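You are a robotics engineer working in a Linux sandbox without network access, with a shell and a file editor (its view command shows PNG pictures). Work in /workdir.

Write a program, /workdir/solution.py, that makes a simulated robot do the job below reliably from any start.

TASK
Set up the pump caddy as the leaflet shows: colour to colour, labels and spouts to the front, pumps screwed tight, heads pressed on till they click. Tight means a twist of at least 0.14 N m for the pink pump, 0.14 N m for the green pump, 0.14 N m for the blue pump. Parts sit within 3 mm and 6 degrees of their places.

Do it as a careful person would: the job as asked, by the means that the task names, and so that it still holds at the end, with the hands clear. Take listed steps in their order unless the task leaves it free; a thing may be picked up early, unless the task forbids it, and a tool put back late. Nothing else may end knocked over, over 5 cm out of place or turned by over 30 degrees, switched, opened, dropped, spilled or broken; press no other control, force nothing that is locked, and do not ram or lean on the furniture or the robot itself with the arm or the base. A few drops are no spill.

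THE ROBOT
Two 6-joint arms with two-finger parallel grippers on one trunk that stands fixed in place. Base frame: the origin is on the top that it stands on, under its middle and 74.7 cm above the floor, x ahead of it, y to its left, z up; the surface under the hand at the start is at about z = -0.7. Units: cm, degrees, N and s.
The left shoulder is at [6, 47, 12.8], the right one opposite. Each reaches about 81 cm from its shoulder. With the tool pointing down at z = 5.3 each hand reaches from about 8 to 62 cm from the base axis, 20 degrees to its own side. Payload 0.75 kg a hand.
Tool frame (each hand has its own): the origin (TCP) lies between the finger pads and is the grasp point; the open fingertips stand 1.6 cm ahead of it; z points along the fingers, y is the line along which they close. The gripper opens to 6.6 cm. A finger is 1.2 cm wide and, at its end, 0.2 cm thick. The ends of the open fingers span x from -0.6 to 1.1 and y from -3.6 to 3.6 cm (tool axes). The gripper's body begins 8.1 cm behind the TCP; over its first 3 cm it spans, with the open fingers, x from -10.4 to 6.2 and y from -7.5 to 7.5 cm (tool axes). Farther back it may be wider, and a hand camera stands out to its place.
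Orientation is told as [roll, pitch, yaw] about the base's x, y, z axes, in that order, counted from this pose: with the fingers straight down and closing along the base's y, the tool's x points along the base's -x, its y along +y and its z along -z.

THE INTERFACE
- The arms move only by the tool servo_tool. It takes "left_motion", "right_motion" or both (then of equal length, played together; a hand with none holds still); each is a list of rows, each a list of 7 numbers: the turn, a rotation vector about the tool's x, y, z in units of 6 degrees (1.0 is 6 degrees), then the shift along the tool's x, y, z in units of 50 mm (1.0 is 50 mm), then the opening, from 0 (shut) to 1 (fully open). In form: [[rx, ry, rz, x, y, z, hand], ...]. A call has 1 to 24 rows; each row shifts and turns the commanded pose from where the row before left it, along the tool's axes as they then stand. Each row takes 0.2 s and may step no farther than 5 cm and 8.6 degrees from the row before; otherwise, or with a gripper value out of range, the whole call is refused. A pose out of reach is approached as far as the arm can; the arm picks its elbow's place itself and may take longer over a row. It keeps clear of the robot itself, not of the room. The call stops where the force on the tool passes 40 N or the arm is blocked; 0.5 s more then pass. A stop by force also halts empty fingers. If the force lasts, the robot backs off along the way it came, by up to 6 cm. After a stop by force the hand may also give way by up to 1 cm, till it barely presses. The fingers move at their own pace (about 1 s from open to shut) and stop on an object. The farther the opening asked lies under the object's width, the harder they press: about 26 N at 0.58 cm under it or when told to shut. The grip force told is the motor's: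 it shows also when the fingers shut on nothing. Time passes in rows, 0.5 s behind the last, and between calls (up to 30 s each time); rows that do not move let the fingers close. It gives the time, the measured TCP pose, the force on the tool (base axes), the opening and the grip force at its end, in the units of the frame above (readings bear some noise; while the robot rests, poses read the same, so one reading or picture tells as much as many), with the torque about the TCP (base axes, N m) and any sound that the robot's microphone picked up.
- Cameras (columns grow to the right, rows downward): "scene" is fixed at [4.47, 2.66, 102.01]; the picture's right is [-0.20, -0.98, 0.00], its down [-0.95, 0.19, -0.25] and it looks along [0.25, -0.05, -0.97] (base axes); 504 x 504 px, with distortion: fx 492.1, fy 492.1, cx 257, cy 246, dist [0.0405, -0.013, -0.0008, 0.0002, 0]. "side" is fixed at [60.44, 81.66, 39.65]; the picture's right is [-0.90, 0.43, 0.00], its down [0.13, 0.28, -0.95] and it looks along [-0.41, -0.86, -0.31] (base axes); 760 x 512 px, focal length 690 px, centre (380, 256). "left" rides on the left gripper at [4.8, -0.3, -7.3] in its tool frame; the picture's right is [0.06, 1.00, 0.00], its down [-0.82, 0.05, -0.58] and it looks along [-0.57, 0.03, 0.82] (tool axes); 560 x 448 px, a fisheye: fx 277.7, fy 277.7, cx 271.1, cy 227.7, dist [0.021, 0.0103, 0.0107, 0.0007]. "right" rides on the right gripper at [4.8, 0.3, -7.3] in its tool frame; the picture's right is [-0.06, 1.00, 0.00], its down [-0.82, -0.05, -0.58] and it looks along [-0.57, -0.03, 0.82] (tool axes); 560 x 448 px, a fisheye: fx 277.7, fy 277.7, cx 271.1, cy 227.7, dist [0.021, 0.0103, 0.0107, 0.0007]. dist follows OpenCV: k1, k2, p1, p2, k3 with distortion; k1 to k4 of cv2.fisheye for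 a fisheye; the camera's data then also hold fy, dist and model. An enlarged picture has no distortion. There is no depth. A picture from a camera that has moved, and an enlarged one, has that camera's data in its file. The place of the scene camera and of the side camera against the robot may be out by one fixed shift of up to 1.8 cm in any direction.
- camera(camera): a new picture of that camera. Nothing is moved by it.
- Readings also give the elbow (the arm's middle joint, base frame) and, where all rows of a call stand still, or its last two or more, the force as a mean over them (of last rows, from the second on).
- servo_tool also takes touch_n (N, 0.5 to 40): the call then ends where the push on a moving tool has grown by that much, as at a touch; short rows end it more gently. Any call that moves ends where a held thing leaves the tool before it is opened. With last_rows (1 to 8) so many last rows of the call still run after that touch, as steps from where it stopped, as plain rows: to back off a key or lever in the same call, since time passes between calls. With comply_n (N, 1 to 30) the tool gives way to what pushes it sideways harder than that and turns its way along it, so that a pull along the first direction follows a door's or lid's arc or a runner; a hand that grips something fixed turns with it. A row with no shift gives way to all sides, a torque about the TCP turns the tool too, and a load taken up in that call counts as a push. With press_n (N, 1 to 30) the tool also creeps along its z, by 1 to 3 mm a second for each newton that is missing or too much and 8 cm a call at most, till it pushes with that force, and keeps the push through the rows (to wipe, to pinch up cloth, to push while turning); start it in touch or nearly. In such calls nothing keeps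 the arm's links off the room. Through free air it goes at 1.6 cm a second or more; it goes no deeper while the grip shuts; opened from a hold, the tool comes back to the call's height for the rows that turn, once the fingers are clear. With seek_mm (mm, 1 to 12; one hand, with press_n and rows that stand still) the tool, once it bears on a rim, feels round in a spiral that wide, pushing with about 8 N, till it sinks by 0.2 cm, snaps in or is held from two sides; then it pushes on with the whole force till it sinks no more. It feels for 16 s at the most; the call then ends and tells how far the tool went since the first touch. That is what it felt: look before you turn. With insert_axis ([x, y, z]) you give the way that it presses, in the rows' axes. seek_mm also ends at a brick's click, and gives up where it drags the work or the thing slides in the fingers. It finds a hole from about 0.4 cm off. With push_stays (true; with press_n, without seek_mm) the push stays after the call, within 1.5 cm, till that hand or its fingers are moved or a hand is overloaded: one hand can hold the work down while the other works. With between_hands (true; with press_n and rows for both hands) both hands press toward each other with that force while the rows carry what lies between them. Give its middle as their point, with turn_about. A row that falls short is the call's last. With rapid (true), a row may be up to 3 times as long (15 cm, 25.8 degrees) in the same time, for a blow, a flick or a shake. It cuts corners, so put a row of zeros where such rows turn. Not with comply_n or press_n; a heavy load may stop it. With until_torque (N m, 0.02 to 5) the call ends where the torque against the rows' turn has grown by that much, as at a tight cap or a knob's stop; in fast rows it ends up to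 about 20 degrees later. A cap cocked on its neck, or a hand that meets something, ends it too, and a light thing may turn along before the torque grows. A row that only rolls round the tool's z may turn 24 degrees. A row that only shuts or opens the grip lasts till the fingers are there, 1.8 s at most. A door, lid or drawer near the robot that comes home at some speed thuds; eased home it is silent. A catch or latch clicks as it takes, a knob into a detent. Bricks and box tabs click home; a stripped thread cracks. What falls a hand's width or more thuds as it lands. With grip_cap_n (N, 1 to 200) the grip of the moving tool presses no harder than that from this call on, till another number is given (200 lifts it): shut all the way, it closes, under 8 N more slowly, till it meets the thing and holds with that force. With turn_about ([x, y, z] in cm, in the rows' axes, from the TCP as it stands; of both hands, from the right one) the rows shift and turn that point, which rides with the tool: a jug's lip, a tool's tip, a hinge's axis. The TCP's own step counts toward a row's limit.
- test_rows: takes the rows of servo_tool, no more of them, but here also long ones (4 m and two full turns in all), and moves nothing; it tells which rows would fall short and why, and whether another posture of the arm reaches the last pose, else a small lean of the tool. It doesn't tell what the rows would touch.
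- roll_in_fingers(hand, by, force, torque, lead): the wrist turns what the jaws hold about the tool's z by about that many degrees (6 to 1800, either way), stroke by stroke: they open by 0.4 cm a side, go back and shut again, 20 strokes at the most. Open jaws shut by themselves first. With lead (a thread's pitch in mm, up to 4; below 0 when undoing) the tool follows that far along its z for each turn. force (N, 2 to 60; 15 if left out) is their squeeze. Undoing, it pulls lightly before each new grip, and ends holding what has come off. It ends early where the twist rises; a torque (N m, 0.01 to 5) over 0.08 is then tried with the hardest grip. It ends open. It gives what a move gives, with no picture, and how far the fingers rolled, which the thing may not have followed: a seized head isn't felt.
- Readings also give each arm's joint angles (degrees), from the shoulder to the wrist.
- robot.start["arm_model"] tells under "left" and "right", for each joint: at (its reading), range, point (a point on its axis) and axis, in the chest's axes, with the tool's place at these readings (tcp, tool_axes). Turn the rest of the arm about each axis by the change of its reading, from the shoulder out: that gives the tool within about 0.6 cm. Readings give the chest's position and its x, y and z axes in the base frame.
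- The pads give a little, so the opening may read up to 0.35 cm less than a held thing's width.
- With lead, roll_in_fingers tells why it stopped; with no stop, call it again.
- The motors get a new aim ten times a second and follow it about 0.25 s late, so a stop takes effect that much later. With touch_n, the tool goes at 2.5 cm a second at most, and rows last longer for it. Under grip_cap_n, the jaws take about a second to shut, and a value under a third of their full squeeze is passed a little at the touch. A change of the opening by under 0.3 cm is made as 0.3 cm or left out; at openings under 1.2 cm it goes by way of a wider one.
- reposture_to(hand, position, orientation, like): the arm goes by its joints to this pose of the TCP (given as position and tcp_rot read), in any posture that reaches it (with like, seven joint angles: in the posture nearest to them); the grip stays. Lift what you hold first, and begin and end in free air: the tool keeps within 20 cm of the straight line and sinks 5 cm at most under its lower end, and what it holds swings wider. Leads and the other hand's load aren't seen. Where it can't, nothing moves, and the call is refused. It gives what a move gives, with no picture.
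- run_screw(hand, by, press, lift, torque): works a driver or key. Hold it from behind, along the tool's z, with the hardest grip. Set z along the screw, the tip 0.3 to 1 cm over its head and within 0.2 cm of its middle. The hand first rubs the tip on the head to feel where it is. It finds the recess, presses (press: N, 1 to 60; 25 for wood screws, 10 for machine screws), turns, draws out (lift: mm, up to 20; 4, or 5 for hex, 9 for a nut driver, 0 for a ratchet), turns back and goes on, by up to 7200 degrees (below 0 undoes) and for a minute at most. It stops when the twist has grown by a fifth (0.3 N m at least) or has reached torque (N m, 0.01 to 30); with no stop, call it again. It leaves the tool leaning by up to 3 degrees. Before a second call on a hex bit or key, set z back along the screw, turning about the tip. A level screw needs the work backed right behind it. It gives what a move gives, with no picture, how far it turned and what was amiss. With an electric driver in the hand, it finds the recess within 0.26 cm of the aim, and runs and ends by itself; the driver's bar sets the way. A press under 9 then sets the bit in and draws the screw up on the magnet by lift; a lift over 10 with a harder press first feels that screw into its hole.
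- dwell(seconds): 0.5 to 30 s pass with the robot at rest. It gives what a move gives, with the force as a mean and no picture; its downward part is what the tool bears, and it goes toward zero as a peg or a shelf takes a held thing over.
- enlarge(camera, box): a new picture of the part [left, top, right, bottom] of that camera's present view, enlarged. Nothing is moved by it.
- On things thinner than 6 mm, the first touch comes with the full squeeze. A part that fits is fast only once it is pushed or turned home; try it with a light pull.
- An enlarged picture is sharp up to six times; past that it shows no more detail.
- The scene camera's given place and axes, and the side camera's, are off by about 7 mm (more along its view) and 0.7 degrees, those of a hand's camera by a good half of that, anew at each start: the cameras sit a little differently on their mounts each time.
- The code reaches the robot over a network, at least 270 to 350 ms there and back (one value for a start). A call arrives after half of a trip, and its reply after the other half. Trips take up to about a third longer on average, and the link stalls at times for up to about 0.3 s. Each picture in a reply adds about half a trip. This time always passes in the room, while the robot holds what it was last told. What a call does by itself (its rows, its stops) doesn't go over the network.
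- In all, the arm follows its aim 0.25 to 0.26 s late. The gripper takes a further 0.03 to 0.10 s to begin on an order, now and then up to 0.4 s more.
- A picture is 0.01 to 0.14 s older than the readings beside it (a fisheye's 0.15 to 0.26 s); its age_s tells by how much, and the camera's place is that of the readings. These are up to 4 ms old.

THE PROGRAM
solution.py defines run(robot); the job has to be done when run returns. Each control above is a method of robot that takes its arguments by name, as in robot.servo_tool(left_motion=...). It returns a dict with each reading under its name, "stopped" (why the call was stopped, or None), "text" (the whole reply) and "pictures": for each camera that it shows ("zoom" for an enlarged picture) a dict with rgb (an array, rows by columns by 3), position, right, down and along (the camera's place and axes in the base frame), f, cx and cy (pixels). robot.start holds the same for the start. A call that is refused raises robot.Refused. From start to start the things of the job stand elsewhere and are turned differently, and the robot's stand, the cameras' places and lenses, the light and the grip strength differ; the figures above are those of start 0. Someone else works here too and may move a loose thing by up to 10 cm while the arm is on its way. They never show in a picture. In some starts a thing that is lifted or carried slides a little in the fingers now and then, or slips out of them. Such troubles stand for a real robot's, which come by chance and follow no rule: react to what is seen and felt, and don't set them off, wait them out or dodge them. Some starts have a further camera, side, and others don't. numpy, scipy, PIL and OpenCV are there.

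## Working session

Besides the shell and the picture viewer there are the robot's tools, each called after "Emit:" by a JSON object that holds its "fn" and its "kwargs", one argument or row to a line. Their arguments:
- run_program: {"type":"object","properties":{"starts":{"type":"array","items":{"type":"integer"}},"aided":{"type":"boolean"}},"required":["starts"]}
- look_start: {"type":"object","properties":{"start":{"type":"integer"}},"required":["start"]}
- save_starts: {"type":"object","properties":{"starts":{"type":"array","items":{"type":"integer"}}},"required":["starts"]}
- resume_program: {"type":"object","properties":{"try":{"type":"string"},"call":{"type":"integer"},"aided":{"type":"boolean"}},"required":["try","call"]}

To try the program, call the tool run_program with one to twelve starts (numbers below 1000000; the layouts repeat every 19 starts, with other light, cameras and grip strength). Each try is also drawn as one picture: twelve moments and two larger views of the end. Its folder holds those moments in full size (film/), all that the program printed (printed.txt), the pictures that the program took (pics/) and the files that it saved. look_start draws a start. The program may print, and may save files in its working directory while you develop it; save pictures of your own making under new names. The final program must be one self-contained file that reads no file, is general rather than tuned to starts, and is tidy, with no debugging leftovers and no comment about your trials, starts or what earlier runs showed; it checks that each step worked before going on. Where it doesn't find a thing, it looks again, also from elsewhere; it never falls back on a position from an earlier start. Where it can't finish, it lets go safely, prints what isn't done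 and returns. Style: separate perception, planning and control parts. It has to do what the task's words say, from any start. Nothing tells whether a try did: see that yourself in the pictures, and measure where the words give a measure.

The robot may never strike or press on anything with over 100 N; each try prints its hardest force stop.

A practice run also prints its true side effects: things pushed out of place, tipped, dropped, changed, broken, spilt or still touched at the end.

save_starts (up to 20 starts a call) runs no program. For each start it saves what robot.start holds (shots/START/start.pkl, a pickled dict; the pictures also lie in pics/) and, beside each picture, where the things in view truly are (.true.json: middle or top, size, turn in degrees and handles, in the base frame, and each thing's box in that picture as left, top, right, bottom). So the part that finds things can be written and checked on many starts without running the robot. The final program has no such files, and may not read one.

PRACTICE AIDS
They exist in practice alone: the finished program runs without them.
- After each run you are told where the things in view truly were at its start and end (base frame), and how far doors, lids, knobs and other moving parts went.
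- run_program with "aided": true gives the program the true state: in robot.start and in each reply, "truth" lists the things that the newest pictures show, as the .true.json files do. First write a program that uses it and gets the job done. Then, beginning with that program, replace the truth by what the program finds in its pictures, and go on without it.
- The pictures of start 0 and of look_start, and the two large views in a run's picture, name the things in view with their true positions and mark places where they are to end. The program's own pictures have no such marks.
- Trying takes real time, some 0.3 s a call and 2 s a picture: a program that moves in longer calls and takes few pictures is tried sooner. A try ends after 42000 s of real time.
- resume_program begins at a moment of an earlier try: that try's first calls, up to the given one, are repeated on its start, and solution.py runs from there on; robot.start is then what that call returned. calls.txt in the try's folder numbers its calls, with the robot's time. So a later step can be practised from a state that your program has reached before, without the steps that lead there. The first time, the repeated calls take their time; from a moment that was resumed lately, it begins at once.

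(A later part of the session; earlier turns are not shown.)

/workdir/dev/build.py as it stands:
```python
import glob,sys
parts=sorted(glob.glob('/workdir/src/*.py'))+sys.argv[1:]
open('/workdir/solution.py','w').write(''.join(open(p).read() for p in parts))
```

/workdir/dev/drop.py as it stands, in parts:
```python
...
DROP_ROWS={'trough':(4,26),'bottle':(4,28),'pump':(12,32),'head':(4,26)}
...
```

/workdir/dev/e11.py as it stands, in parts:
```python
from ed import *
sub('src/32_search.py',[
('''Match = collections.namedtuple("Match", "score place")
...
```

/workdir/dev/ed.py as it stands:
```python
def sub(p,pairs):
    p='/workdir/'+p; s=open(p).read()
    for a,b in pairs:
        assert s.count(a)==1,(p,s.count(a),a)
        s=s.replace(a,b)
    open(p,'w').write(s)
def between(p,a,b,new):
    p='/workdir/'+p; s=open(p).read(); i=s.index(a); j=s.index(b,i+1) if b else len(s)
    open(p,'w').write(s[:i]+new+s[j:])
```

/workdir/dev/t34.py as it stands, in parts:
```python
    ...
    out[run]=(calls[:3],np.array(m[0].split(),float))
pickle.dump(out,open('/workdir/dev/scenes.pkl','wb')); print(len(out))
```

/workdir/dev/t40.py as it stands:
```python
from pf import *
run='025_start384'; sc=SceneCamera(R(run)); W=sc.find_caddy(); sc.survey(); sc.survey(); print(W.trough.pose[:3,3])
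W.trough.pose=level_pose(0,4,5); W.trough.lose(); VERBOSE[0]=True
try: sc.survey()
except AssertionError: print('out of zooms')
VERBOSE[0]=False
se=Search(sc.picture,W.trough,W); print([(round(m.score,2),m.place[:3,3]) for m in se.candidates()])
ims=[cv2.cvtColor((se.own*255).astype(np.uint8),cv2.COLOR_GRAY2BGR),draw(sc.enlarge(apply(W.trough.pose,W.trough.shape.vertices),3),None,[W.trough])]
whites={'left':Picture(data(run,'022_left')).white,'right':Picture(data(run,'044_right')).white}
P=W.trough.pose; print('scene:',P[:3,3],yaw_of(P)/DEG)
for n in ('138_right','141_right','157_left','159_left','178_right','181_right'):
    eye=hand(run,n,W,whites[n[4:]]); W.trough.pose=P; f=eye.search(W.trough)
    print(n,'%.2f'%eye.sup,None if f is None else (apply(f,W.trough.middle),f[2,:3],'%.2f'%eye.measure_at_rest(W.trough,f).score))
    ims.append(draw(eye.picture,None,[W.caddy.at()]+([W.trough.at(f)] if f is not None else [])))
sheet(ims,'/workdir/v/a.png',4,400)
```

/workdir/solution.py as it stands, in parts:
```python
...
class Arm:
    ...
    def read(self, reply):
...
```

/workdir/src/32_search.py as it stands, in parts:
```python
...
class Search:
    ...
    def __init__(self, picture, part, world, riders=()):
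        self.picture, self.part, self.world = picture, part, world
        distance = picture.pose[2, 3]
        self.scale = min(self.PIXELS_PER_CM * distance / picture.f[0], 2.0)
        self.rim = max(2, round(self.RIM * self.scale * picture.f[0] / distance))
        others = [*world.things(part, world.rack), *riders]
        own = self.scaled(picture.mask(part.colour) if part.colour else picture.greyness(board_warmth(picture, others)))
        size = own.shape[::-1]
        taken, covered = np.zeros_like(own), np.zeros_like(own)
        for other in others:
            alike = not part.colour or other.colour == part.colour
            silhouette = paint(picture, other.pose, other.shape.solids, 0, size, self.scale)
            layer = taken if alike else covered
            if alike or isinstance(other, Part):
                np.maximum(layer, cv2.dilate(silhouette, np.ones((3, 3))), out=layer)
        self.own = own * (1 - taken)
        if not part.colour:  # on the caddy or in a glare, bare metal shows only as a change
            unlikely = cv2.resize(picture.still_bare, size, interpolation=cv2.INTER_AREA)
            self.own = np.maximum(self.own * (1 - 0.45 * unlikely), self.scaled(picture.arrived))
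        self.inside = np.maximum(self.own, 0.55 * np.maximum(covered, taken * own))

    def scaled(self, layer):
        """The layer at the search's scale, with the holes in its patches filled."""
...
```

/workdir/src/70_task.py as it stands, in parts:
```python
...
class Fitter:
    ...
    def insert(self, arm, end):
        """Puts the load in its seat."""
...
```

```bash
cd /workdir && cat > /tmp/e_t2.py <<'E'
import sys; sys.path.insert(0,'/workdir/dev')
from ed import sub
sub('src/32_search.py',[
("""            unlikely = cv2.resize(picture.still_bare, size, interpolation=cv2.INTER_AREA)
            self.own = np.maximum(self.own * (1 - 0.45 * unlikely), self.scaled(picture.arrived))""",
"""            still_bare = cv2.resize(picture.still_bare, size, interpolation=cv2.INTER_AREA)
            self.own = np.maximum(self.own * (1 - still_bare), self.scaled(picture.arrived))"""),
])
E
python3 /tmp/e_t2.py && cd dev && python3 t40.py | cut -c1-220 | tail -9; cd ..; grep -l "TROUBLE trough" runs/*/log.txt; for s in 026_start384 026_start399; do echo == $s; grep -E "LEG|TROUBLE|examine|trough cand" runs/$s/log.txt | cut -c1-170 | head -24; done
```

```text
trough cand 0.48 sup 0.00 [ 6.51  6.82 -0.01] [ 0.00 -0.00  1.00]
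[(0.76, array([ 2.40,  5.32,  3.60])), (0.48, array([ 6.58,  6.79,  0.00]))]
scene: [ 2.55  4.90  3.68] 11.85619865004328
138_right 0.70 (array([ 2.81,  3.72,  4.54]), array([ 0.00, -0.00,  1.00]), '0.84')
141_right 0.74 (array([ 2.84,  3.77,  4.63]), array([ 0.00, -0.00,  1.00]), '0.77')
157_left 0.75 (array([ 2.78,  3.77,  4.64]), array([-0.00, -0.00,  1.00]), '0.99')
159_left 0.71 None
178_right 0.22 (array([ 2.89,  6.33,  4.98]), array([ 0.00,  0.00,  1.00]), '0.93')
181_right 0.75 (array([ 2.81,  3.73,  4.65]), array([ 0.00,  0.00,  1.00]), '0.83')
runs/015_start0/log.txt
runs/015_start2/log.txt
runs/017_start48/log.txt
runs/017_start53/log.txt
runs/021_start103/log.txt
runs/021_start106/log.txt
runs/021_start108/log.txt
runs/021_start112/log.txt
runs/021_start113/log.txt
runs/021_start95/log.txt
runs/021_start96/log.txt
runs/021_start97/log.txt
runs/022_start191/log.txt
runs/022_start193/log.txt
runs/022_start207/log.txt
runs/023_start207/log.txt
runs/024_start192/log.txt
runs/024_start215/log.txt
== 026_start384
[17 10] trough cand 0.90 sup 0.90 [  4.93  14.30   0.13] [ 0.00 -0.00  1.00]
[17 10] trough cand 0.83 sup 0.89 [  4.94  14.31   0.10] [ 0.00 -0.00  1.00]
[52 119] LEG trough left lean -15 at [-2.50  0.00  2.00] cost 0.59 True [ 0.00 -3.43  2.60]
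[88 187] LEG blue bottle left lean 15 at [ 0.00  0.00  7.40] cost 1.14 True [ 7.20  2.65  0.80]
[98 211] TROUBLE blue bottle the left arm was stopped on its way: stopped in row 21 (left hand): the held thing left the tool; the commanded pose is now the measured one
[113 237] examine blue bottle (array([-1.58, 10.07,  2.80]), array([ 0.75, -0.66,  0.01]))
[115 243] examine blue bottle (array([-1.78,  9.96,  3.17]), array([ 0.72, -0.70, -0.01]))
[115 243] LEG blue bottle right lean -90 at [ 0.00  0.00  4.80] cost 9.87 False [  4.45  13.38   2.42]
[128 276] TROUBLE blue bottle the right hand was stopped: stopped in row 4 (right hand): the held thing left the tool; the commanded pose is now the measured one
[141 302] examine blue bottle (array([-3.05,  9.77,  2.31]), array([ 0.02,  1.00, -0.00]))
[141 302] LEG blue bottle left lean -115 at [ 0.00  0.00  2.80] cost 10.93 False [-6.25 16.00  2.42]
[164 348] LEG blue bottle right lean 45 at [ 0.00  0.00  5.80] cost 4.62 False [  9.00  16.00   0.00]
[197 416] LEG blue bottle right lean -15 at [ 0.00  0.00  7.40] cost 0.21 True [ 7.20  2.65  0.80]
[229 478] LEG green bottle left lean -15 at [ 0.00  0.00  7.40] cost 0.33 True [ 0.00  2.65  0.80]
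[262 544] LEG pink bottle left lean 0 at [ 0.00  0.00  7.40] cost 0.09 True [-7.20  2.65  0.80]
[287 588] LEG pink pump right lean -30 at [ 0.00  0.00  1.15] cost 1.03 True [-7.32  2.74 10.05]
[391 777] LEG green pump right lean -15 at [ 0.00  0.00  1.15] cost 0.33 True [-0.04  2.75 10.05]
[487 947] LEG blue pump right lean 0 at [ 0.00  0.00  1.00] cost 0.14 True [  7.17   2.71  10.05]
[582 1115] LEG pink head right lean 0 at [ 0.00  0.00  1.75] cost 5.20 False [ 12.52  16.00   0.00]
[609 1172] LEG pink head right lean -30 at [ 0.00  0.00  1.75] cost 1.33 True [-7.23  2.65 12.36]
[662 1265] LEG green head right lean -15 at [ 0.00  0.00  1.75] cost 1.29 True [-0.03  2.64 12.37]
[715 1356] LEG blue head right lean 0 at [ 0.00  0.00  1.75] cost 0.53 True [  7.18   2.65  12.37]
== 026_start399
[17 10] trough cand 0.83 sup 0.78 [-0.01 14.46  0.13] [-0.00 -0.00  1.00]
[17 10] trough cand 0.88 sup 0.78 [-0.01 14.46  0.13] [-0.00 -0.00  1.00]
[52 116] LEG trough right lean 0 at [-2.50  0.00  2.00] cost 0.10 True [ 0.00 -3.43  2.60]
[81 163] LEG blue bottle left lean -60 at [ 0.00  0.00  5.80] cost 5.58 False [  4.00  16.00   0.00]
[116 241] LEG blue bottle right lean 0 at [ 0.00  0.00  7.40] cost 0.12 True [ 7.20  2.65  0.80]
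[141 286] LEG green bottle left lean -15 at [ 0.00  0.00  7.40] cost 0.21 True [ 0.00  2.65  0.80]
[166 333] LEG pink bottle left lean 0 at [ 0.00  0.00  7.40] cost 0.00 True [-7.20  2.65  0.80]
[177 356] TROUBLE pink bottle the left arm was stopped on its way: stopped in row 8 (left hand): the held thing left the tool; the commanded pose is now the measured one
[191 382] examine pink bottle (array([-26.88,  -1.86,  -0.05]), array([-0.00,  0.00,  1.00]))
[194 390] LEG pink bottle left lean -15 at [ 0.00  0.00  7.40] cost 0.20 True [-7.20  2.65  0.80]
[220 439] LEG pink pump right lean -30 at [ 0.00  0.00  1.15] cost 0.86 True [-7.28  2.77 10.05]
[317 621] LEG green pump right lean -15 at [ 0.00  0.00  1.15] cost 0.25 True [-0.07  2.74 10.05]
[409 786] LEG blue pump right lean 0 at [ 0.00  0.00  1.00] cost 0.08 True [  7.31   2.71  10.05]
[497 952] LEG pink head right lean 0 at [ 0.00  0.00  1.75] cost 5.23 False [  7.71  16.74   0.00]
[519 1004] LEG pink head right lean -15 at [ 0.00  0.00  1.75] cost 0.86 True [-7.07  2.67 12.45]
[566 1084] LEG green head right lean 0 at [ 0.00  0.00  1.75] cost 0.88 True [  0.02   2.65  12.38]
[594 1136] LEG blue head right lean 0 at [ 0.00  0.00  1.75] cost 0.44 True [  7.22   2.68  12.36]
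```

```bash
cd /workdir; cat dev/drop.py; grep -h "left the tool" runs/0{17,18,19,20,22,23,24,26}*/log.txt 2>/dev/null | grep TROUBLE | cut -c1-110; grep -h "slipped from" runs/0{17,18,19,20,22,23,24,26}*/log.txt 2>/dev/null| cut -c1-110
```

```text
# dev only: open the fingers in the middle of some carries
_play=Arm.play; BUDGET={}; RNG=[None]
def _dropping(self,moves,**options):
    part=self.held
    if RNG[0] is None: RNG[0]=np.random.default_rng(int(self.robot.start['pictures']['scene']['rgb'].sum()))
    if part is not None and len(moves)>3 and not part.caught:
        if part.name not in BUDGET: BUDGET[part.name]=RNG[0].integers(*DROP_ROWS[part.kind]) if RNG[0].random()<DROP_P[part.kind] else None
        left=BUDGET[part.name]
        if left is not None and left>=len(moves): BUDGET[part.name]-=len(moves)
        elif left is not None:
            BUDGET[part.name]=None
            if left>18: _play(self,moves[:left-10]); moves=moves[left-10:]; left=10
            moves=(list(moves)+[np.eye(4)]*3)[:left+3]
            rows=[np.r_[rot_vector(T[:3,:3])/(6*DEG),T[:3,3]/5,0 if k<left else min(1,(self.width+.8)/6.6)].tolist() for k,T in enumerate(moves)]
            self.read(self.robot.servo_tool(**{self.side+'_motion':rows}))
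            log('DROP',part.name,self.load[:3,3])
            self.read(self.robot.servo_tool(**{self.side+'_motion':[[0]*7]}))
            self.aim=rigid(functools.reduce(np.matmul,moves,self.aim)); self.aim_age=math.inf
            return 'dropped'
    return _play(self,moves,**options)
Arm.play=_dropping
DROP_ROWS={'trough':(4,26),'bottle':(4,28),'pump':(12,32),'head':(4,26)}
DROP_P={'trough':1,'bottle':1,'pump':.34,'head':.5}
[175 350] TROUBLE pink bottle the left hand was stopped: stopped in row 4 (left hand): the held thing left the
[90 171] TROUBLE blue bottle the left arm was stopped on its way: stopped in row 14 (left hand): the held thin
[146 286] TROUBLE pink bottle the left arm was stopped on its way: stopped in row 5 (left hand): the held thin
[69 143] TROUBLE trough the right arm was stopped on its way: stopped in row 5 (right hand): the held thing le
[218 436] TROUBLE pink bottle the left arm was stopped on its way: stopped in row 17 (left hand): the held thi
[61 126] TROUBLE trough the left hand was stopped: stopped in row 4 (left hand): the held thing left the tool;
[105 208] TROUBLE blue bottle the left arm was stopped on its way: stopped in row 13 (left hand): the held thi
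[123 238] TROUBLE green bottle the left arm was stopped on its way: stopped in row 11 (left hand): the held th
[64 130] TROUBLE trough the right hand was stopped: stopped in row 4 (right hand): the held thing left the too
[86 166] TROUBLE trough the right arm was stopped on its way: stopped in row 9 (right hand): the held thing le
[98 197] TROUBLE blue bottle the left arm was stopped on its way: stopped in row 6 (left hand): the held thing
[98 211] TROUBLE blue bottle the left arm was stopped on its way: stopped in row 21 (left hand): the held thin
[128 276] TROUBLE blue bottle the right hand was stopped: stopped in row 4 (right hand): the held thing left t
[177 356] TROUBLE pink bottle the left arm was stopped on its way: stopped in row 8 (left hand): the held thin
[1083 2046] TROUBLE pink bottle the pink bottle has slipped from the fingers
```

```bash
cd /workdir && python3 - <<'E'
s=open('dev/drop.py').read()
s=s.replace("            BUDGET[part.name]=None\n","            AGAIN[part.name]+=1; BUDGET[part.name]=RNG[0].integers(*DROP_ROWS[part.kind]) if part.kind=='trough' and AGAIN[part.name]<2 else None\n")
s=s.replace("BUDGET={};","BUDGET={}; AGAIN=collections.Counter();")
s=s.replace("'trough':(4,26),'bottle':(4,28)","'trough':(3,20),'bottle':(3,26)").replace("'pump':.34,'head':.5","'pump':0,'head':0")
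s+='''
_assemble=assemble
def assemble(station):
    station.world.steps=station.world.steps[:2]; _assemble(station)
def report(world): print('left:',[p.name for p in world.parts[:4] if not p.done])
import builtins
def print(*a,**k):
    if k or 'dropped' not in str(a): builtins.print(*a,**k)
'''
open('dev/drop2.py','w').write(s)
E
python3 dev/build.py dev/rec.py dev/drop2.py && python3 -c "import ast;ast.parse(open('/workdir/solution.py').read())"
```

```text
(no output)
```

Emit:
{"fn": "run_program", "kwargs": {
  "starts": [401,402,403,404,405,407,409,411,412,413,416,417]
}}

```text
start 401: the program ran to its end; ended at 562 s after 214 calls; force stops 0; side effects: none; picture: runs/027_start401/film.png
truly, at the start (base frame, cm): pink shampoo bottle middle [49.3, 18.7, 6.0], turned 6.0 degrees; green conditioner bottle middle [20.2, 16.7, 6.0], turned 150.0 degrees; blue body wash bottle middle [41.4, 16.7, 6.0], turned 76.0 degrees; drip trough middle [42.8, -6.3, 1.7], turned -94.0 degrees; pink pump middle [23.5, -30.4, 6.9], turned -94.0 degrees; pink pump head middle [29.6, -22.9, 1.9], turned -94.0 degrees; green pump middle [37.5, -31.5, 6.9], turned -94.0 degrees; green pump head middle [22.6, -22.4, 1.9], turned -94.0 degrees; blue pump middle [30.5, -31.0, 6.9], turned -94.0 degrees; blue pump head middle [38.1, -21.4, 1.9], turned 134.0 degrees; pump caddy middle [28.4, -5.2, 2.5], turned -94.0 degrees; caddy work board middle [44.3, -6.4, 4.5], turned -94.0 degrees; caddy leaflet middle [61.6, -1.7, 14.0], turned -94.0 degrees; orange coupling middle [33.4, 36.2, 1.5], turned -102.0 degrees; green coupling middle [24.0, 36.9, 1.5], turned -102.0 degrees
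truly, at the end (base frame, cm): pink shampoo bottle middle [49.3, 18.7, 6.0], turned 6.0 degrees; green conditioner bottle middle [20.2, 16.7, 6.0], turned 150.0 degrees; blue body wash bottle middle [41.4, 16.7, 6.0], turned 76.0 degrees; drip trough middle [36.4, -3.6, 2.6], turned -93.0 degrees; pink pump middle [23.5, -30.4, 6.9], turned -94.0 degrees; pink pump head middle [29.6, -22.9, 1.9], turned -94.0 degrees; green pump middle [37.5, -31.5, 6.9], turned -94.0 degrees; green pump head middle [22.6, -22.4, 1.9], turned -94.0 degrees; blue pump middle [30.5, -31.0, 6.9], turned -94.0 degrees; blue pump head middle [38.1, -21.4, 1.9], turned 134.0 degrees; blue pyjama shorts middle [27.6, -66.3, 3.1], its own corners (two of the hem, then the upper outer ends) [[26.2, -70.9, -0.1], [38.0, -71.2, 0.0], [40.2, -60.5, 0.3], [25.5, -56.8, 0.1]], the middle of its top edge [35.4, -64.7, 0.0], 19% lying open; blue coupling middle [29.2, 42.6, 1.5], turned -102.0 degrees; pink coupling middle [38.5, 41.9, 1.5], turned -102.0 degrees; green coupling middle [24.0, 36.9, 1.5], turned -102.0 degrees; dosing pump middle [50.6, 60.8, 6.2], turned -94.0 degrees; orange coupling middle [33.4, 36.2, 1.5], turned -102.0 degrees
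Setback: the trough is not where it was.
Setback: the trough is not to be found.
Setback: no arm can bring the trough to its place.
Setback: no arm can bring the trough to its place.
Setback: no arm can bring the trough to its place.
Setback: no arm can bring the trough to its place.
Setback: no arm can bring the trough to its place.
left: ['trough', 'pink bottle', 'green bottle', 'blue bottle']

start 402: the program ran to its end; ended at 742 s after 368 calls; force stops 0; side effects: none; picture: runs/027_start402/film.png
truly, at the start (base frame, cm): pink shampoo bottle middle [13.3, 18.5, 4.9], turned 164.0 degrees; green conditioner bottle middle [43.5, -5.1, 5.8], turned 44.0 degrees; blue body wash bottle middle [44.0, 27.1, 5.8], turned -84.0 degrees; drip trough middle [42.9, 12.1, 1.6], turned 89.0 degrees; pink pump middle [24.8, -27.8, 6.8], turned -91.0 degrees; pink pump head middle [29.7, -18.1, 1.7], turned 156.0 degrees; green pump middle [38.8, -27.9, 6.8], turned -91.0 degrees; green pump head middle [23.4, -19.8, 1.7], turned -91.0 degrees; blue pump middle [31.8, -27.8, 6.8], turned -91.0 degrees; blue pump head middle [37.4, -19.9, 1.7], turned -91.0 degrees; pump caddy middle [28.1, -2.3, 2.4], turned -91.0 degrees; caddy work board middle [44.1, -2.5, 4.3], turned -91.0 degrees; caddy leaflet middle [61.0, 3.4, 13.8], turned -91.0 degrees; blue pyjama shorts middle [31.2, -63.2, 3.0], its own corners (two of the hem, then the upper outer ends) [[30.1, -68.0, -0.2], [42.0, -67.5, -0.2], [43.4, -56.7, 0.1], [28.5, -53.9, 0.0]], the middle of its top edge [38.9, -61.2, -0.2], 19% lying open; orange coupling middle [30.4, 39.4, 1.4], turned -99.0 degrees; green coupling middle [21.0, 39.5, 1.4], turned -99.0 degrees
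truly, at the end (base frame, cm): pink shampoo bottle middle [30.7, 4.9, 6.6], turned -90.0 degrees; green conditioner bottle middle [30.6, -2.4, 6.6], turned -91.0 degrees; blue body wash bottle middle [42.5, 0.6, 3.0], turned 174.0 degrees; drip trough middle [24.7, -2.3, 4.2], turned 89.0 degrees; pink pump middle [24.8, -27.8, 6.8], turned -91.0 degrees; pink pump head middle [29.7, -18.1, 1.7], turned 156.0 degrees; green pump middle [38.8, -27.9, 6.8], turned -91.0 degrees; green pump head middle [23.4, -19.8, 1.7], turned -91.0 degrees; blue pump middle [31.8, -27.8, 6.8], turned -91.0 degrees; blue pump head middle [37.4, -19.9, 1.7], turned -91.0 degrees; blue pyjama shorts middle [31.2, -63.2, 3.0], its own corners (two of the hem, then the upper outer ends) [[30.1, -68.0, -0.2], [42.0, -67.5, -0.2], [43.4, -56.7, 0.1], [28.5, -53.9, 0.0]], the middle of its top edge [38.9, -61.2, -0.2], 19% lying open; blue coupling middle [25.7, 45.5, 1.4], turned -99.0 degrees; pink coupling middle [35.1, 45.4, 1.4], turned -99.0 degrees; orange coupling middle [30.4, 39.4, 1.4], turned -99.0 degrees; green coupling middle [21.0, 39.5, 1.4], turned -99.0 degrees; inlet block middle [47.0, 43.0, 4.5], turned -91.0 degrees
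Setback: the trough is not where it was.
Setback: no arm can bring the blue bottle to its place.
Setback: no arm can bring the blue bottle to its place.
Setback: no arm can bring the blue bottle to its place.
Setback: no arm can bring the blue bottle to its place.
Setback: no arm can bring the blue bottle to its place.
left: ['blue bottle']

start 403: the program ran to its end; ended at 709 s after 358 calls; force stops 0; side effects: none; picture: runs/027_start403/film.png
truly, at the start (base frame, cm): pink shampoo bottle middle [44.0, 30.8, 6.0], turned -133.0 degrees; green conditioner bottle middle [23.8, 29.1, 6.0], turned -144.0 degrees; blue body wash bottle middle [41.2, 16.8, 6.0], turned 163.0 degrees; drip trough middle [45.6, -3.9, 1.8], turned 132.0 degrees; pink pump middle [29.4, -25.3, 7.0], turned -87.0 degrees; pink pump head middle [34.2, -18.8, 1.9], turned 12.0 degrees; green pump middle [43.4, -24.5, 7.0], turned -87.0 degrees; green pump head middle [27.5, -17.4, 1.9], turned -87.0 degrees; blue pump middle [36.4, -24.9, 7.0], turned -87.0 degrees; blue pump head middle [41.5, -16.6, 1.9], turned -87.0 degrees; pump caddy middle [31.1, 0.3, 2.6], turned -87.0 degrees; caddy work board middle [47.0, 1.2, 4.5], turned -87.0 degrees; caddy leaflet middle [63.6, 8.1, 14.0], turned -87.0 degrees; orange coupling middle [30.7, 42.1, 1.6], turned -95.0 degrees; green coupling middle [21.3, 41.6, 1.6], turned -95.0 degrees; blue pyjama shorts middle [38.0, -60.3, 3.2], its own corners (two of the hem, then the upper outer ends) [[37.2, -65.1, 0.0], [49.0, -63.9, 0.0], [49.8, -52.9, 0.3], [34.7, -51.2, 0.2]], the middle of its top edge [45.5, -57.7, 0.0], 19% lying open
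truly, at the end (base frame, cm): pink shampoo bottle middle [33.3, 7.7, 6.8], turned -87.0 degrees; green conditioner bottle middle [33.6, 0.6, 6.8], turned -87.0 degrees; blue body wash bottle middle [34.0, -6.7, 6.8], turned -88.0 degrees; drip trough middle [27.6, 0.1, 4.4], turned 93.0 degrees; pink pump middle [29.4, -25.3, 7.0], turned -87.0 degrees; pink pump head middle [34.2, -18.8, 1.9], turned 12.0 degrees; green pump middle [43.4, -24.5, 7.0], turned -87.0 degrees; green pump head middle [27.5, -17.4, 1.9], turned -87.0 degrees; blue pump middle [36.4, -24.9, 7.0], turned -87.0 degrees; blue pump head middle [41.5, -16.6, 1.9], turned -87.0 degrees; blue coupling middle [25.7, 47.9, 1.6], turned -96.0 degrees; blue pyjama shorts middle [38.0, -60.3, 3.2], its own corners (two of the hem, then the upper outer ends) [[37.2, -65.1, 0.0], [49.0, -63.9, 0.0], [49.8, -52.9, 0.3], [34.7, -51.2, 0.2]], the middle of its top edge [45.5, -57.7, 0.0], 19% lying open; pink coupling middle [35.1, 48.4, 1.6], turned -96.0 degrees; green coupling middle [21.1, 42.8, 1.6], turned -116.0 degrees; orange coupling middle [30.7, 42.1, 1.6], turned -96.0 degrees; dosing pump middle [44.6, 68.7, 6.2], turned -87.0 degrees
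Setback: the left hand was stopped: stopped in row 3 (left hand): the held thing left the tool; the commanded pose is now the measured one.
Setback: the pink bottle has slipped from the fingers.
left: []

start 404: the program ran to its end; ended at 901 s after 463 calls; force stops 0; side effects: none; picture: runs/027_start404/film.png
truly, at the start (base frame, cm): pink shampoo bottle middle [43.4, 32.4, 6.0], turned -6.0 degrees; green conditioner bottle middle [29.3, 25.2, 6.0], turned 42.0 degrees; blue body wash bottle middle [26.8, 41.7, 3.2], turned -75.0 degrees; drip trough middle [41.4, 4.4, 1.7], turned 94.0 degrees; pink pump middle [27.9, -21.8, 6.9], turned -89.0 degrees; pink pump head middle [33.2, -13.7, 1.9], turned -89.0 degrees; green pump middle [41.9, -21.5, 6.9], turned -89.0 degrees; green pump head middle [26.3, -13.8, 1.9], turned -89.0 degrees; blue pump middle [34.9, -21.6, 6.9], turned -89.0 degrees; blue pump head middle [40.2, -13.5, 1.9], turned -89.0 degrees; pump caddy middle [30.3, 3.8, 2.5], turned -89.0 degrees; caddy work board middle [46.3, 4.1, 4.5], turned -89.0 degrees; caddy leaflet middle [63.0, 10.5, 14.0], turned -89.0 degrees; orange coupling middle [31.2, 45.5, 1.5], turned -97.0 degrees; green coupling middle [21.0, 45.3, 1.5], turned -111.0 degrees
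truly, at the end (base frame, cm): pink shampoo bottle middle [32.8, 11.1, 6.8], turned -89.0 degrees; green conditioner bottle middle [32.8, 3.9, 6.8], turned -89.0 degrees; blue body wash bottle middle [33.0, -3.3, 6.8], turned -89.0 degrees; drip trough middle [26.9, 3.7, 4.3], turned 92.0 degrees; pink pump middle [27.9, -21.8, 6.9], turned -89.0 degrees; pink pump head middle [33.3, -13.7, 1.9], turned -89.0 degrees; green pump middle [41.9, -21.5, 6.9], turned -89.0 degrees; green pump head middle [26.3, -13.8, 1.9], turned -89.0 degrees; blue pump middle [34.9, -21.6, 6.9], turned -89.0 degrees; blue pump head middle [40.2, -13.5, 1.9], turned -89.0 degrees; blue pyjama shorts middle [35.5, -57.0, 3.1], its own corners (two of the hem, then the upper outer ends) [[34.5, -61.8, -0.1], [46.3, -61.0, -0.1], [47.5, -50.0, 0.3], [32.5, -47.8, 0.1]], the middle of its top edge [43.1, -54.7, 0.0], 19% lying open; blue coupling middle [26.4, 51.4, 1.5], turned -98.0 degrees; pink coupling middle [35.8, 51.7, 1.5], turned -98.0 degrees; orange coupling middle [31.2, 45.5, 1.5], turned -98.0 degrees; green coupling middle [21.0, 45.3, 1.5], turned -111.0 degrees; inlet block middle [47.7, 49.7, 4.6], turned -89.0 degrees
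Setback: the left arm has no free way.
Setback: the left arm was stopped on its way: stopped in row 6 (left hand): the held thing left the tool; the commanded pose is now the measured one.
Setback: the left arm was stopped on its way: stopped in row 5 (left hand): the held thing left the tool; the commanded pose is now the measured one.
left: []

start 405: the program ran to its end; ended at 229 s after 104 calls; force stops 0; side effects: none; picture: runs/027_start405/film.png
truly, at the start (base frame, cm): pink shampoo bottle middle [49.3, 28.0, 5.5], turned 33.0 degrees; green conditioner bottle middle [7.8, 28.2, 4.6], turned 69.0 degrees; blue body wash bottle middle [35.3, 33.9, 5.5], turned 109.0 degrees; drip trough middle [46.3, 12.1, 1.2], turned 125.0 degrees; pink pump middle [26.7, -17.5, 6.4], turned -92.0 degrees; pink pump head middle [32.6, -9.7, 1.4], turned -92.0 degrees; green pump middle [40.7, -18.0, 6.4], turned -92.0 degrees; green pump head middle [25.6, -9.4, 1.4], turned -92.0 degrees; blue pump middle [33.7, -17.8, 6.4], turned -92.0 degrees; blue pump head middle [39.6, -10.0, 1.4], turned -92.0 degrees; pump caddy middle [30.7, 7.9, 2.0], turned -92.0 degrees; caddy work board middle [46.7, 7.2, 4.0], turned -92.0 degrees; caddy leaflet middle [63.8, 12.5, 13.5], turned -92.0 degrees; orange coupling middle [34.3, 49.5, 1.0], turned -100.0 degrees; green coupling middle [24.9, 49.9, 1.0], turned -100.0 degrees; inlet block middle [51.0, 52.6, 4.1], turned -92.0 degrees
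truly, at the end (base frame, cm): pink shampoo bottle middle [49.3, 28.0, 5.5], turned 33.0 degrees; green conditioner bottle middle [7.8, 28.2, 4.6], turned 69.0 degrees; blue body wash bottle middle [35.3, 33.9, 5.5], turned 109.0 degrees; drip trough middle [40.4, 9.7, 1.2], turned 97.0 degrees; pink pump middle [26.7, -17.5, 6.4], turned -92.0 degrees; pink pump head middle [32.6, -9.7, 1.4], turned -92.0 degrees; green pump middle [40.7, -18.0, 6.4], turned -92.0 degrees; green pump head middle [25.6, -9.4, 1.4], turned -92.0 degrees; blue pump middle [33.7, -17.8, 6.4], turned -92.0 degrees; blue pump head middle [39.6, -10.0, 1.4], turned -92.0 degrees; blue pyjama shorts middle [32.0, -53.1, 2.6], its own corners (two of the hem, then the upper outer ends) [[30.8, -57.8, -0.5], [42.6, -57.8, -0.5], [44.4, -46.9, -0.2], [29.6, -43.7, -0.4]], the middle of its top edge [39.7, -51.3, -0.5], 19% lying open; blue coupling middle [29.9, 55.7, 1.0], turned -100.0 degrees; green coupling middle [24.9, 49.9, 1.0], turned -100.0 degrees; orange coupling middle [34.3, 49.5, 1.0], turned -100.0 degrees; pink coupling middle [39.3, 55.3, 1.0], turned -100.0 degrees; inlet block middle [51.0, 52.6, 4.1], turned -92.0 degrees
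Setback: no arm can bring the trough to its place.
Setback: no arm can bring the trough to its place.
Setback: no arm can bring the trough to its place.
Setback: no arm can bring the trough to its place.
Setback: no arm can bring the trough to its place.
left: ['trough', 'pink bottle', 'green bottle', 'blue bottle']

start 407: the program ran to its end; ended at 774 s after 386 calls; force stops 0; side effects: none; picture: runs/027_start407/film.png
truly, at the start (base frame, cm): pink shampoo bottle middle [45.6, 17.5, 5.2], turned -110.0 degrees; green conditioner bottle middle [32.9, 9.5, 5.2], turned 138.0 degrees; blue body wash bottle middle [13.7, 23.3, 4.3], turned 43.0 degrees; drip trough middle [44.0, -5.9, 0.9], turned 77.0 degrees; pink pump middle [21.9, -32.5, 6.1], turned -94.0 degrees; pink pump head middle [28.0, -24.9, 1.1], turned -94.0 degrees; green pump middle [35.8, -33.6, 6.1], turned -94.0 degrees; green pump head middle [21.0, -24.4, 1.1], turned -94.0 degrees; blue pump middle [28.9, -33.0, 6.1], turned -94.0 degrees; blue pump head middle [35.0, -25.5, 1.1], turned -94.0 degrees; pump caddy middle [26.8, -7.3, 1.7], turned -94.0 degrees; caddy work board middle [42.8, -8.5, 3.7], turned -94.0 degrees; caddy leaflet middle [60.1, -3.9, 13.2], turned -94.0 degrees; orange coupling middle [32.0, 34.2, 0.7], turned -103.0 degrees; green coupling middle [22.6, 34.9, 0.7], turned -103.0 degrees; inlet block middle [48.8, 36.6, 3.8], turned -94.0 degrees
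truly, at the end (base frame, cm): pink shampoo bottle middle [30.0, -0.3, 6.0], turned -94.0 degrees; green conditioner bottle middle [29.5, -7.4, 6.0], turned -94.0 degrees; blue body wash bottle middle [28.9, -14.7, 6.0], turned -94.0 degrees; drip trough middle [23.4, -7.1, 3.5], turned 86.0 degrees; pink pump middle [21.9, -32.5, 6.1], turned -94.0 degrees; pink pump head middle [28.0, -24.9, 1.1], turned -94.0 degrees; green pump middle [35.8, -33.6, 6.1], turned -94.0 degrees; green pump head middle [21.0, -24.4, 1.1], turned -94.0 degrees; blue pump middle [28.9, -33.0, 6.1], turned -94.0 degrees; blue pump head middle [35.0, -25.5, 1.1], turned -94.0 degrees; blue pyjama shorts middle [25.8, -68.3, 2.3], its own corners (two of the hem, then the upper outer ends) [[24.4, -73.0, -0.9], [36.3, -73.3, -0.8], [38.5, -62.6, -0.5], [23.8, -58.8, -0.7]], the middle of its top edge [33.6, -66.8, -0.8], 19% lying open; blue coupling middle [27.7, 40.5, 0.7], turned -103.0 degrees; dosing pump middle [49.2, 58.7, 5.4], turned -94.0 degrees; pink coupling middle [37.1, 39.8, 0.7], turned -103.0 degrees; green coupling middle [22.6, 34.9, 0.7], turned -103.0 degrees; orange coupling middle [32.0, 34.2, 0.7], turned -103.0 degrees
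Setback: the trough is not where it was.
Setback: the right hand was stopped: stopped in row 4 (right hand): the held thing left the tool; the commanded pose is now the measured one.
left: []

start 409: the program ran to its end; ended at 733 s after 386 calls; force stops 0; side effects: none; picture: runs/027_start409/film.png
truly, at the start (base frame, cm): pink shampoo bottle middle [42.7, 18.1, 6.0], turned -169.0 degrees; green conditioner bottle middle [32.1, 7.3, 6.0], turned -126.0 degrees; blue body wash bottle middle [22.6, 22.6, 6.0], turned 124.0 degrees; drip trough middle [41.6, -2.7, 1.8], turned -112.0 degrees; pink pump middle [17.4, -32.8, 7.0], turned -102.0 degrees; pink pump head middle [24.7, -25.3, 1.9], turned -24.0 degrees; green pump middle [31.1, -35.7, 7.0], turned -102.0 degrees; green pump head middle [17.6, -24.6, 1.9], turned -102.0 degrees; blue pump middle [24.2, -34.3, 7.0], turned -102.0 degrees; blue pump head middle [31.3, -27.6, 1.9], turned -102.0 degrees; blue coupling middle [33.1, 38.8, 1.6], turned -110.0 degrees; pink coupling middle [42.3, 36.8, 1.6], turned -110.0 degrees; dosing pump middle [56.8, 53.9, 6.2], turned -102.0 degrees; orange coupling middle [36.4, 31.9, 1.6], turned -110.0 degrees; inlet block middle [53.4, 32.1, 4.7], turned -102.0 degrees; green coupling middle [27.2, 33.9, 1.6], turned -110.0 degrees
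truly, at the end (base frame, cm): pink shampoo bottle middle [29.7, -2.0, 6.8], turned -102.0 degrees; green conditioner bottle middle [28.2, -9.1, 6.8], turned -102.0 degrees; blue body wash bottle middle [26.6, -16.1, 6.8], turned -102.0 degrees; drip trough middle [22.4, -7.7, 4.4], turned -102.0 degrees; pink pump middle [17.4, -32.8, 7.0], turned -102.0 degrees; pink pump head middle [24.7, -25.3, 1.9], turned -24.0 degrees; green pump middle [31.1, -35.7, 7.0], turned -102.0 degrees; green pump head middle [17.6, -24.7, 1.9], turned -102.0 degrees; blue pump middle [24.2, -34.3, 7.0], turned -102.0 degrees; blue pump head middle [31.3, -27.6, 1.9], turned -102.0 degrees; blue pyjama shorts middle [16.5, -68.8, 3.1], its own corners (two of the hem, then the upper outer ends) [[14.5, -73.2, 0.0], [26.1, -75.2, 0.0], [29.8, -64.8, 0.3], [15.7, -59.2, 0.2]], the middle of its top edge [24.4, -68.3, 0.0], 19% lying open; blue coupling middle [33.1, 38.8, 1.6], turned -110.0 degrees; green coupling middle [27.2, 33.9, 1.6], turned -110.0 degrees; pink coupling middle [42.3, 36.8, 1.6], turned -110.0 degrees; orange coupling middle [36.4, 31.9, 1.6], turned -110.0 degrees; dosing pump middle [56.8, 53.9, 6.2], turned -102.0 degrees
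Setback: the trough does not sit right.
left: []

start 411: the program ran to its end; ended at 586 s after 307 calls; force stops 1, the hardest at 40 N; side effects: none; picture: runs/027_start411/film.png
truly, at the start (base frame, cm): pink shampoo bottle middle [50.6, 20.2, 5.7], turned 33.0 degrees; green conditioner bottle middle [21.4, 17.0, 5.7], turned -12.0 degrees; blue body wash bottle middle [46.3, 5.9, 5.7], turned -61.0 degrees; drip trough middle [45.9, -7.4, 1.4], turned 67.0 degrees; pink pump middle [23.8, -31.4, 6.6], turned -96.0 degrees; pink pump head middle [29.9, -24.5, 1.6], turned 140.0 degrees; green pump middle [37.7, -32.8, 6.6], turned -96.0 degrees; green pump head middle [23.1, -23.3, 1.6], turned -96.0 degrees; blue pump middle [30.8, -32.1, 6.6], turned -96.0 degrees; blue pump head middle [37.0, -24.7, 1.6], turned -96.0 degrees; pump caddy middle [29.3, -6.3, 2.2], turned -96.0 degrees; caddy work board middle [45.2, -7.9, 4.2], turned -96.0 degrees; caddy leaflet middle [62.6, -3.6, 13.7], turned -96.0 degrees; orange coupling middle [35.2, 35.0, 1.2], turned -104.0 degrees; green coupling middle [25.9, 36.0, 1.2], turned -104.0 degrees; inlet block middle [52.1, 37.2, 4.3], turned -96.0 degrees
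truly, at the end (base frame, cm): pink shampoo bottle middle [32.5, 0.7, 6.5], turned -96.0 degrees; green conditioner bottle middle [31.8, -6.7, 6.5], turned -96.0 degrees; blue body wash bottle middle [31.2, -13.8, 6.5], turned -96.0 degrees; drip trough middle [25.7, -6.1, 4.0], turned 85.0 degrees; pink pump middle [23.8, -31.4, 6.6], turned -96.0 degrees; pink pump head middle [29.9, -24.5, 1.6], turned 140.0 degrees; green pump middle [37.7, -32.8, 6.6], turned -96.0 degrees; green pump head middle [23.1, -23.3, 1.6], turned -96.0 degrees; blue pump middle [30.8, -32.1, 6.6], turned -96.0 degrees; blue pump head middle [37.0, -24.7, 1.6], turned -96.0 degrees; blue pyjama shorts middle [27.0, -67.3, 2.8], its own corners (two of the hem, then the upper outer ends) [[25.5, -72.0, -0.4], [37.3, -72.5, -0.4], [39.8, -61.8, 0.0], [25.2, -57.8, -0.2]], the middle of its top edge [34.9, -65.9, -0.4], 19% lying open; blue coupling middle [31.1, 41.5, 1.2], turned -104.0 degrees; green coupling middle [25.9, 36.0, 1.2], turned -104.0 degrees; pink coupling middle [40.5, 40.6, 1.2], turned -104.0 degrees; orange coupling middle [35.2, 35.0, 1.2], turned -104.0 degrees; dosing pump middle [53.0, 59.2, 5.9], turned -96.0 degrees
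Setback: the right arm was stopped on its way: stopped in row 7 (right hand): the force on the tool passed its limit at 40 N (the readings are from after the stop); the commanded pose is now the measured one.
left: []

start 412: the program ran to its end; ended at 1146 s after 557 calls; force stops 0; side effects: none; picture: runs/027_start412/film.png
truly, at the start (base frame, cm): pink shampoo bottle middle [12.4, 13.8, 4.7], turned -119.0 degrees; green conditioner bottle middle [39.8, 17.0, 5.6], turned -2.0 degrees; blue body wash bottle middle [35.8, 8.9, 5.6], turned -44.0 degrees; drip trough middle [36.9, -14.9, 1.4], turned -86.0 degrees; pink pump middle [14.9, -32.9, 6.6], turned -104.0 degrees; pink pump head middle [22.2, -26.5, 1.5], turned -104.0 degrees; green pump middle [28.4, -36.4, 6.6], turned -104.0 degrees; green pump head middle [15.4, -24.8, 1.5], turned -104.0 degrees; blue pump middle [21.7, -34.7, 6.6], turned -104.0 degrees; blue pump head middle [29.0, -28.2, 1.5], turned -104.0 degrees; blue coupling middle [32.9, 38.0, 1.2], turned -112.0 degrees; dosing pump middle [57.1, 52.3, 5.8], turned -104.0 degrees; pink coupling middle [42.0, 35.8, 1.2], turned -112.0 degrees; orange coupling middle [36.0, 31.1, 1.2], turned -112.0 degrees; inlet block middle [53.0, 30.7, 4.3], turned -104.0 degrees; green coupling middle [26.9, 33.4, 1.2], turned -112.0 degrees
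truly, at the end (base frame, cm): pink shampoo bottle middle [28.4, -2.6, 6.4], turned -104.0 degrees; green conditioner bottle middle [26.6, -9.6, 6.4], turned -104.0 degrees; blue body wash bottle middle [24.8, -16.6, 6.4], turned -104.0 degrees; drip trough middle [20.6, -8.1, 4.0], turned -104.0 degrees; pink pump middle [14.9, -32.9, 6.6], turned -104.0 degrees; pink pump head middle [22.2, -26.5, 1.5], turned -104.0 degrees; green pump middle [28.4, -36.4, 6.6], turned -104.0 degrees; green pump head middle [15.4, -24.8, 1.5], turned -104.0 degrees; blue pump middle [21.7, -34.7, 6.6], turned -104.0 degrees; blue pump head middle [29.0, -28.2, 1.5], turned -104.0 degrees; blue pyjama shorts middle [12.7, -68.9, 2.7], its own corners (two of the hem, then the upper outer ends) [[10.6, -73.3, -0.4], [22.2, -75.6, -0.4], [26.2, -65.4, -0.1], [12.3, -59.2, -0.2]], the middle of its top edge [20.7, -68.7, -0.4], 19% lying open; blue coupling middle [32.9, 38.0, 1.2], turned -112.0 degrees; green coupling middle [26.9, 33.4, 1.2], turned -112.0 degrees; pink coupling middle [42.0, 35.8, 1.2], turned -112.0 degrees; orange coupling middle [36.0, 31.1, 1.2], turned -112.0 degrees; dosing pump middle [57.1, 52.3, 5.8], turned -104.0 degrees
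Setback: the green bottle does not sit right.
Setback: the green bottle does not sit right.
Setback: the green bottle is not where it was.
left: []

start 413: the program ran to its end; ended at 329 s after 179 calls; force stops 0; side effects: none; picture: runs/027_start413/film.png
truly, at the start (base frame, cm): pink shampoo bottle middle [12.9, 17.7, 1.5], turned 133.0 degrees; green conditioner bottle middle [36.3, 27.4, 5.2], turned -176.0 degrees; blue body wash bottle middle [45.5, 28.4, 5.2], turned -60.0 degrees; drip trough middle [47.5, -7.9, 0.9], turned -90.0 degrees; pink pump middle [24.3, -25.8, 6.1], turned -93.0 degrees; pink pump head middle [30.2, -18.1, 1.1], turned -93.0 degrees; green pump middle [38.3, -26.4, 6.1], turned -93.0 degrees; green pump head middle [21.3, -19.0, 1.1], turned -55.0 degrees; blue pump middle [31.3, -26.1, 6.1], turned -93.0 degrees; blue pump head middle [37.2, -18.4, 1.1], turned -93.0 degrees; pump caddy middle [28.4, -0.5, 1.7], turned -93.0 degrees; caddy work board middle [44.4, -1.2, 3.7], turned -93.0 degrees; caddy leaflet middle [61.5, 4.1, 13.2], turned -93.0 degrees; orange coupling middle [32.2, 41.2, 0.7], turned -101.0 degrees; green coupling middle [22.8, 41.6, 0.7], turned -101.0 degrees; inlet block middle [48.9, 44.2, 3.8], turned -93.0 degrees
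truly, at the end (base frame, cm): pink shampoo bottle middle [12.9, 17.7, 1.5], turned 133.0 degrees; green conditioner bottle middle [36.3, 27.4, 5.2], turned -176.0 degrees; blue body wash bottle middle [45.5, 28.4, 5.2], turned -60.0 degrees; drip trough middle [47.1, -15.2, 0.9], turned -89.0 degrees; pink pump middle [24.3, -25.8, 6.1], turned -93.0 degrees; pink pump head middle [30.2, -18.1, 1.1], turned -93.0 degrees; green pump middle [38.3, -26.4, 6.1], turned -93.0 degrees; green pump head middle [21.3, -19.0, 1.1], turned -55.0 degrees; blue pump middle [31.3, -26.1, 6.1], turned -93.0 degrees; blue pump head middle [37.2, -18.4, 1.1], turned -93.0 degrees; blue pyjama shorts middle [29.4, -61.5, 2.3], its own corners (two of the hem, then the upper outer ends) [[28.2, -66.2, -0.9], [40.0, -66.1, -0.9], [41.9, -55.3, -0.5], [27.1, -52.1, -0.7]], the middle of its top edge [37.2, -59.7, -0.8], 19% lying open; blue coupling middle [27.8, 47.4, 0.7], turned -101.0 degrees; pink coupling middle [37.2, 46.9, 0.7], turned -101.0 degrees; green coupling middle [22.8, 41.6, 0.7], turned -101.0 degrees; orange coupling middle [32.2, 41.2, 0.7], turned -101.0 degrees; dosing pump middle [48.6, 66.2, 5.4], turned -93.0 degrees
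Setback: the trough is not where it was.
Setback: the fingers did not close on the trough.
Setback: the fingers did not close on the trough.
Setback: the fingers did not close on the trough.
Setback: the fingers did not close on the trough.
Setback: the right hand was stopped: stopped in row 3 (right hand): the held thing left the tool; the commanded pose is now the measured one.
Setback: the fingers did not close on the trough.
left: ['trough', 'pink bottle', 'green bottle', 'blue bottle']

start 416: the program ran to its end; ended at 650 s after 332 calls; force stops 0; side effects: none; picture: runs/027_start416/film.png
truly, at the start (base frame, cm): pink shampoo bottle middle [33.9, 20.1, 5.5], turned 11.0 degrees; green conditioner bottle middle [25.0, 27.9, 5.5], turned -19.0 degrees; blue body wash bottle middle [11.3, 26.2, 1.8], turned -25.0 degrees; drip trough middle [47.2, 1.0, 1.3], turned 82.0 degrees; pink pump middle [28.5, -23.5, 6.5], turned -88.0 degrees; pink pump head middle [33.8, -15.3, 1.4], turned -88.0 degrees; green pump middle [42.5, -23.1, 6.5], turned -88.0 degrees; green pump head middle [26.8, -15.5, 1.4], turned -88.0 degrees; blue pump middle [35.5, -23.3, 6.5], turned -88.0 degrees; blue pump head middle [40.8, -15.1, 1.4], turned -88.0 degrees; pump caddy middle [30.8, 2.1, 2.1], turned -88.0 degrees; caddy work board middle [46.8, 2.5, 4.0], turned -88.0 degrees; caddy leaflet middle [63.5, 9.0, 13.5], turned -88.0 degrees; orange coupling middle [31.5, 43.9, 1.1], turned -96.0 degrees; green coupling middle [22.1, 43.6, 1.1], turned -96.0 degrees; inlet block middle [48.0, 48.1, 4.2], turned -88.0 degrees
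truly, at the end (base frame, cm): pink shampoo bottle middle [33.2, 9.4, 6.3], turned -88.0 degrees; green conditioner bottle middle [33.3, 2.2, 6.3], turned -88.0 degrees; blue body wash bottle middle [33.7, -5.1, 6.3], turned -88.0 degrees; drip trough middle [27.3, 1.9, 3.9], turned 92.0 degrees; pink pump middle [28.5, -23.5, 6.5], turned -88.0 degrees; pink pump head middle [33.8, -15.3, 1.4], turned -88.0 degrees; green pump middle [42.5, -23.1, 6.5], turned -88.0 degrees; green pump head middle [26.8, -15.5, 1.4], turned -88.0 degrees; blue pump middle [35.5, -23.3, 6.5], turned -88.0 degrees; blue pump head middle [40.8, -15.1, 1.4], turned -88.0 degrees; blue pyjama shorts middle [36.2, -58.7, 2.7], its own corners (two of the hem, then the upper outer ends) [[35.3, -63.5, -0.5], [47.1, -62.6, -0.5], [48.2, -51.6, -0.2], [33.2, -49.5, -0.3]], the middle of its top edge [43.8, -56.3, -0.5], 19% lying open; blue coupling middle [26.7, 49.8, 1.1], turned -96.0 degrees; pink coupling middle [36.1, 50.0, 1.1], turned -96.0 degrees; green coupling middle [22.1, 43.6, 1.1], turned -96.0 degrees; orange coupling middle [31.5, 43.9, 1.1], turned -96.0 degrees; dosing pump middle [46.1, 70.1, 5.7], turned -88.0 degrees
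Setback: the trough is not where it was.
left: []

start 417: the program ran to its end; ended at 1147 s after 578 calls; force stops 0; side effects: none; picture: runs/027_start417/film.png
truly, at the start (base frame, cm): pink shampoo bottle middle [24.4, 18.6, 6.1], turned 1.0 degrees; green conditioner bottle middle [19.3, 10.6, 6.1], turned -37.0 degrees; blue body wash bottle middle [47.1, 17.3, 6.1], turned 89.0 degrees; drip trough middle [44.0, -22.6, 1.9], turned -95.0 degrees; pink pump middle [20.1, -33.3, 7.1], turned -95.0 degrees; pink pump head middle [26.3, -25.9, 2.0], turned -95.0 degrees; green pump middle [34.0, -34.6, 7.1], turned -95.0 degrees; green pump head middle [19.4, -25.2, 2.0], turned -95.0 degrees; blue pump middle [27.0, -34.0, 7.1], turned -95.0 degrees; blue pump head middle [33.3, -26.5, 2.0], turned -95.0 degrees; pump caddy middle [25.5, -8.2, 2.7], turned -95.0 degrees; caddy work board middle [41.4, -9.7, 4.6], turned -95.0 degrees; caddy leaflet middle [58.8, -5.4, 14.1], turned -95.0 degrees; orange coupling middle [31.4, 33.2, 1.7], turned -104.0 degrees; green coupling middle [22.0, 34.1, 1.7], turned -104.0 degrees; inlet block middle [48.2, 35.3, 4.8], turned -95.0 degrees
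truly, at the end (base frame, cm): pink shampoo bottle middle [28.9, -1.4, 6.9], turned -96.0 degrees; green conditioner bottle middle [28.0, -8.4, 6.9], turned -95.0 degrees; blue body wash bottle middle [27.4, -15.6, 6.9], turned -95.0 degrees; drip trough middle [22.0, -7.8, 4.5], turned -95.0 degrees; pink pump middle [20.1, -33.3, 7.1], turned -95.0 degrees; pink pump head middle [26.3, -25.9, 2.0], turned -95.0 degrees; green pump middle [34.0, -34.6, 7.1], turned -95.0 degrees; green pump head middle [19.4, -25.2, 2.0], turned -95.0 degrees; blue pump middle [27.1, -34.0, 7.1], turned -95.0 degrees; blue pump head middle [33.3, -26.5, 2.0], turned -95.0 degrees; blue pyjama shorts middle [23.4, -69.2, 3.3], its own corners (two of the hem, then the upper outer ends) [[21.9, -73.8, 0.1], [33.7, -74.4, 0.1], [36.1, -63.7, 0.4], [21.5, -59.7, 0.3]], the middle of its top edge [31.2, -67.8, 0.1], 19% lying open; blue coupling middle [27.3, 39.6, 1.7], turned -104.0 degrees; dosing pump middle [49.1, 57.4, 6.3], turned -95.0 degrees; pink coupling middle [36.6, 38.7, 1.7], turned -104.0 degrees; green coupling middle [22.0, 34.1, 1.7], turned -104.0 degrees; orange coupling middle [31.4, 33.2, 1.7], turned -104.0 degrees
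Setback: the trough does not sit right.
Setback: the pink bottle does not sit right.
left: []
```

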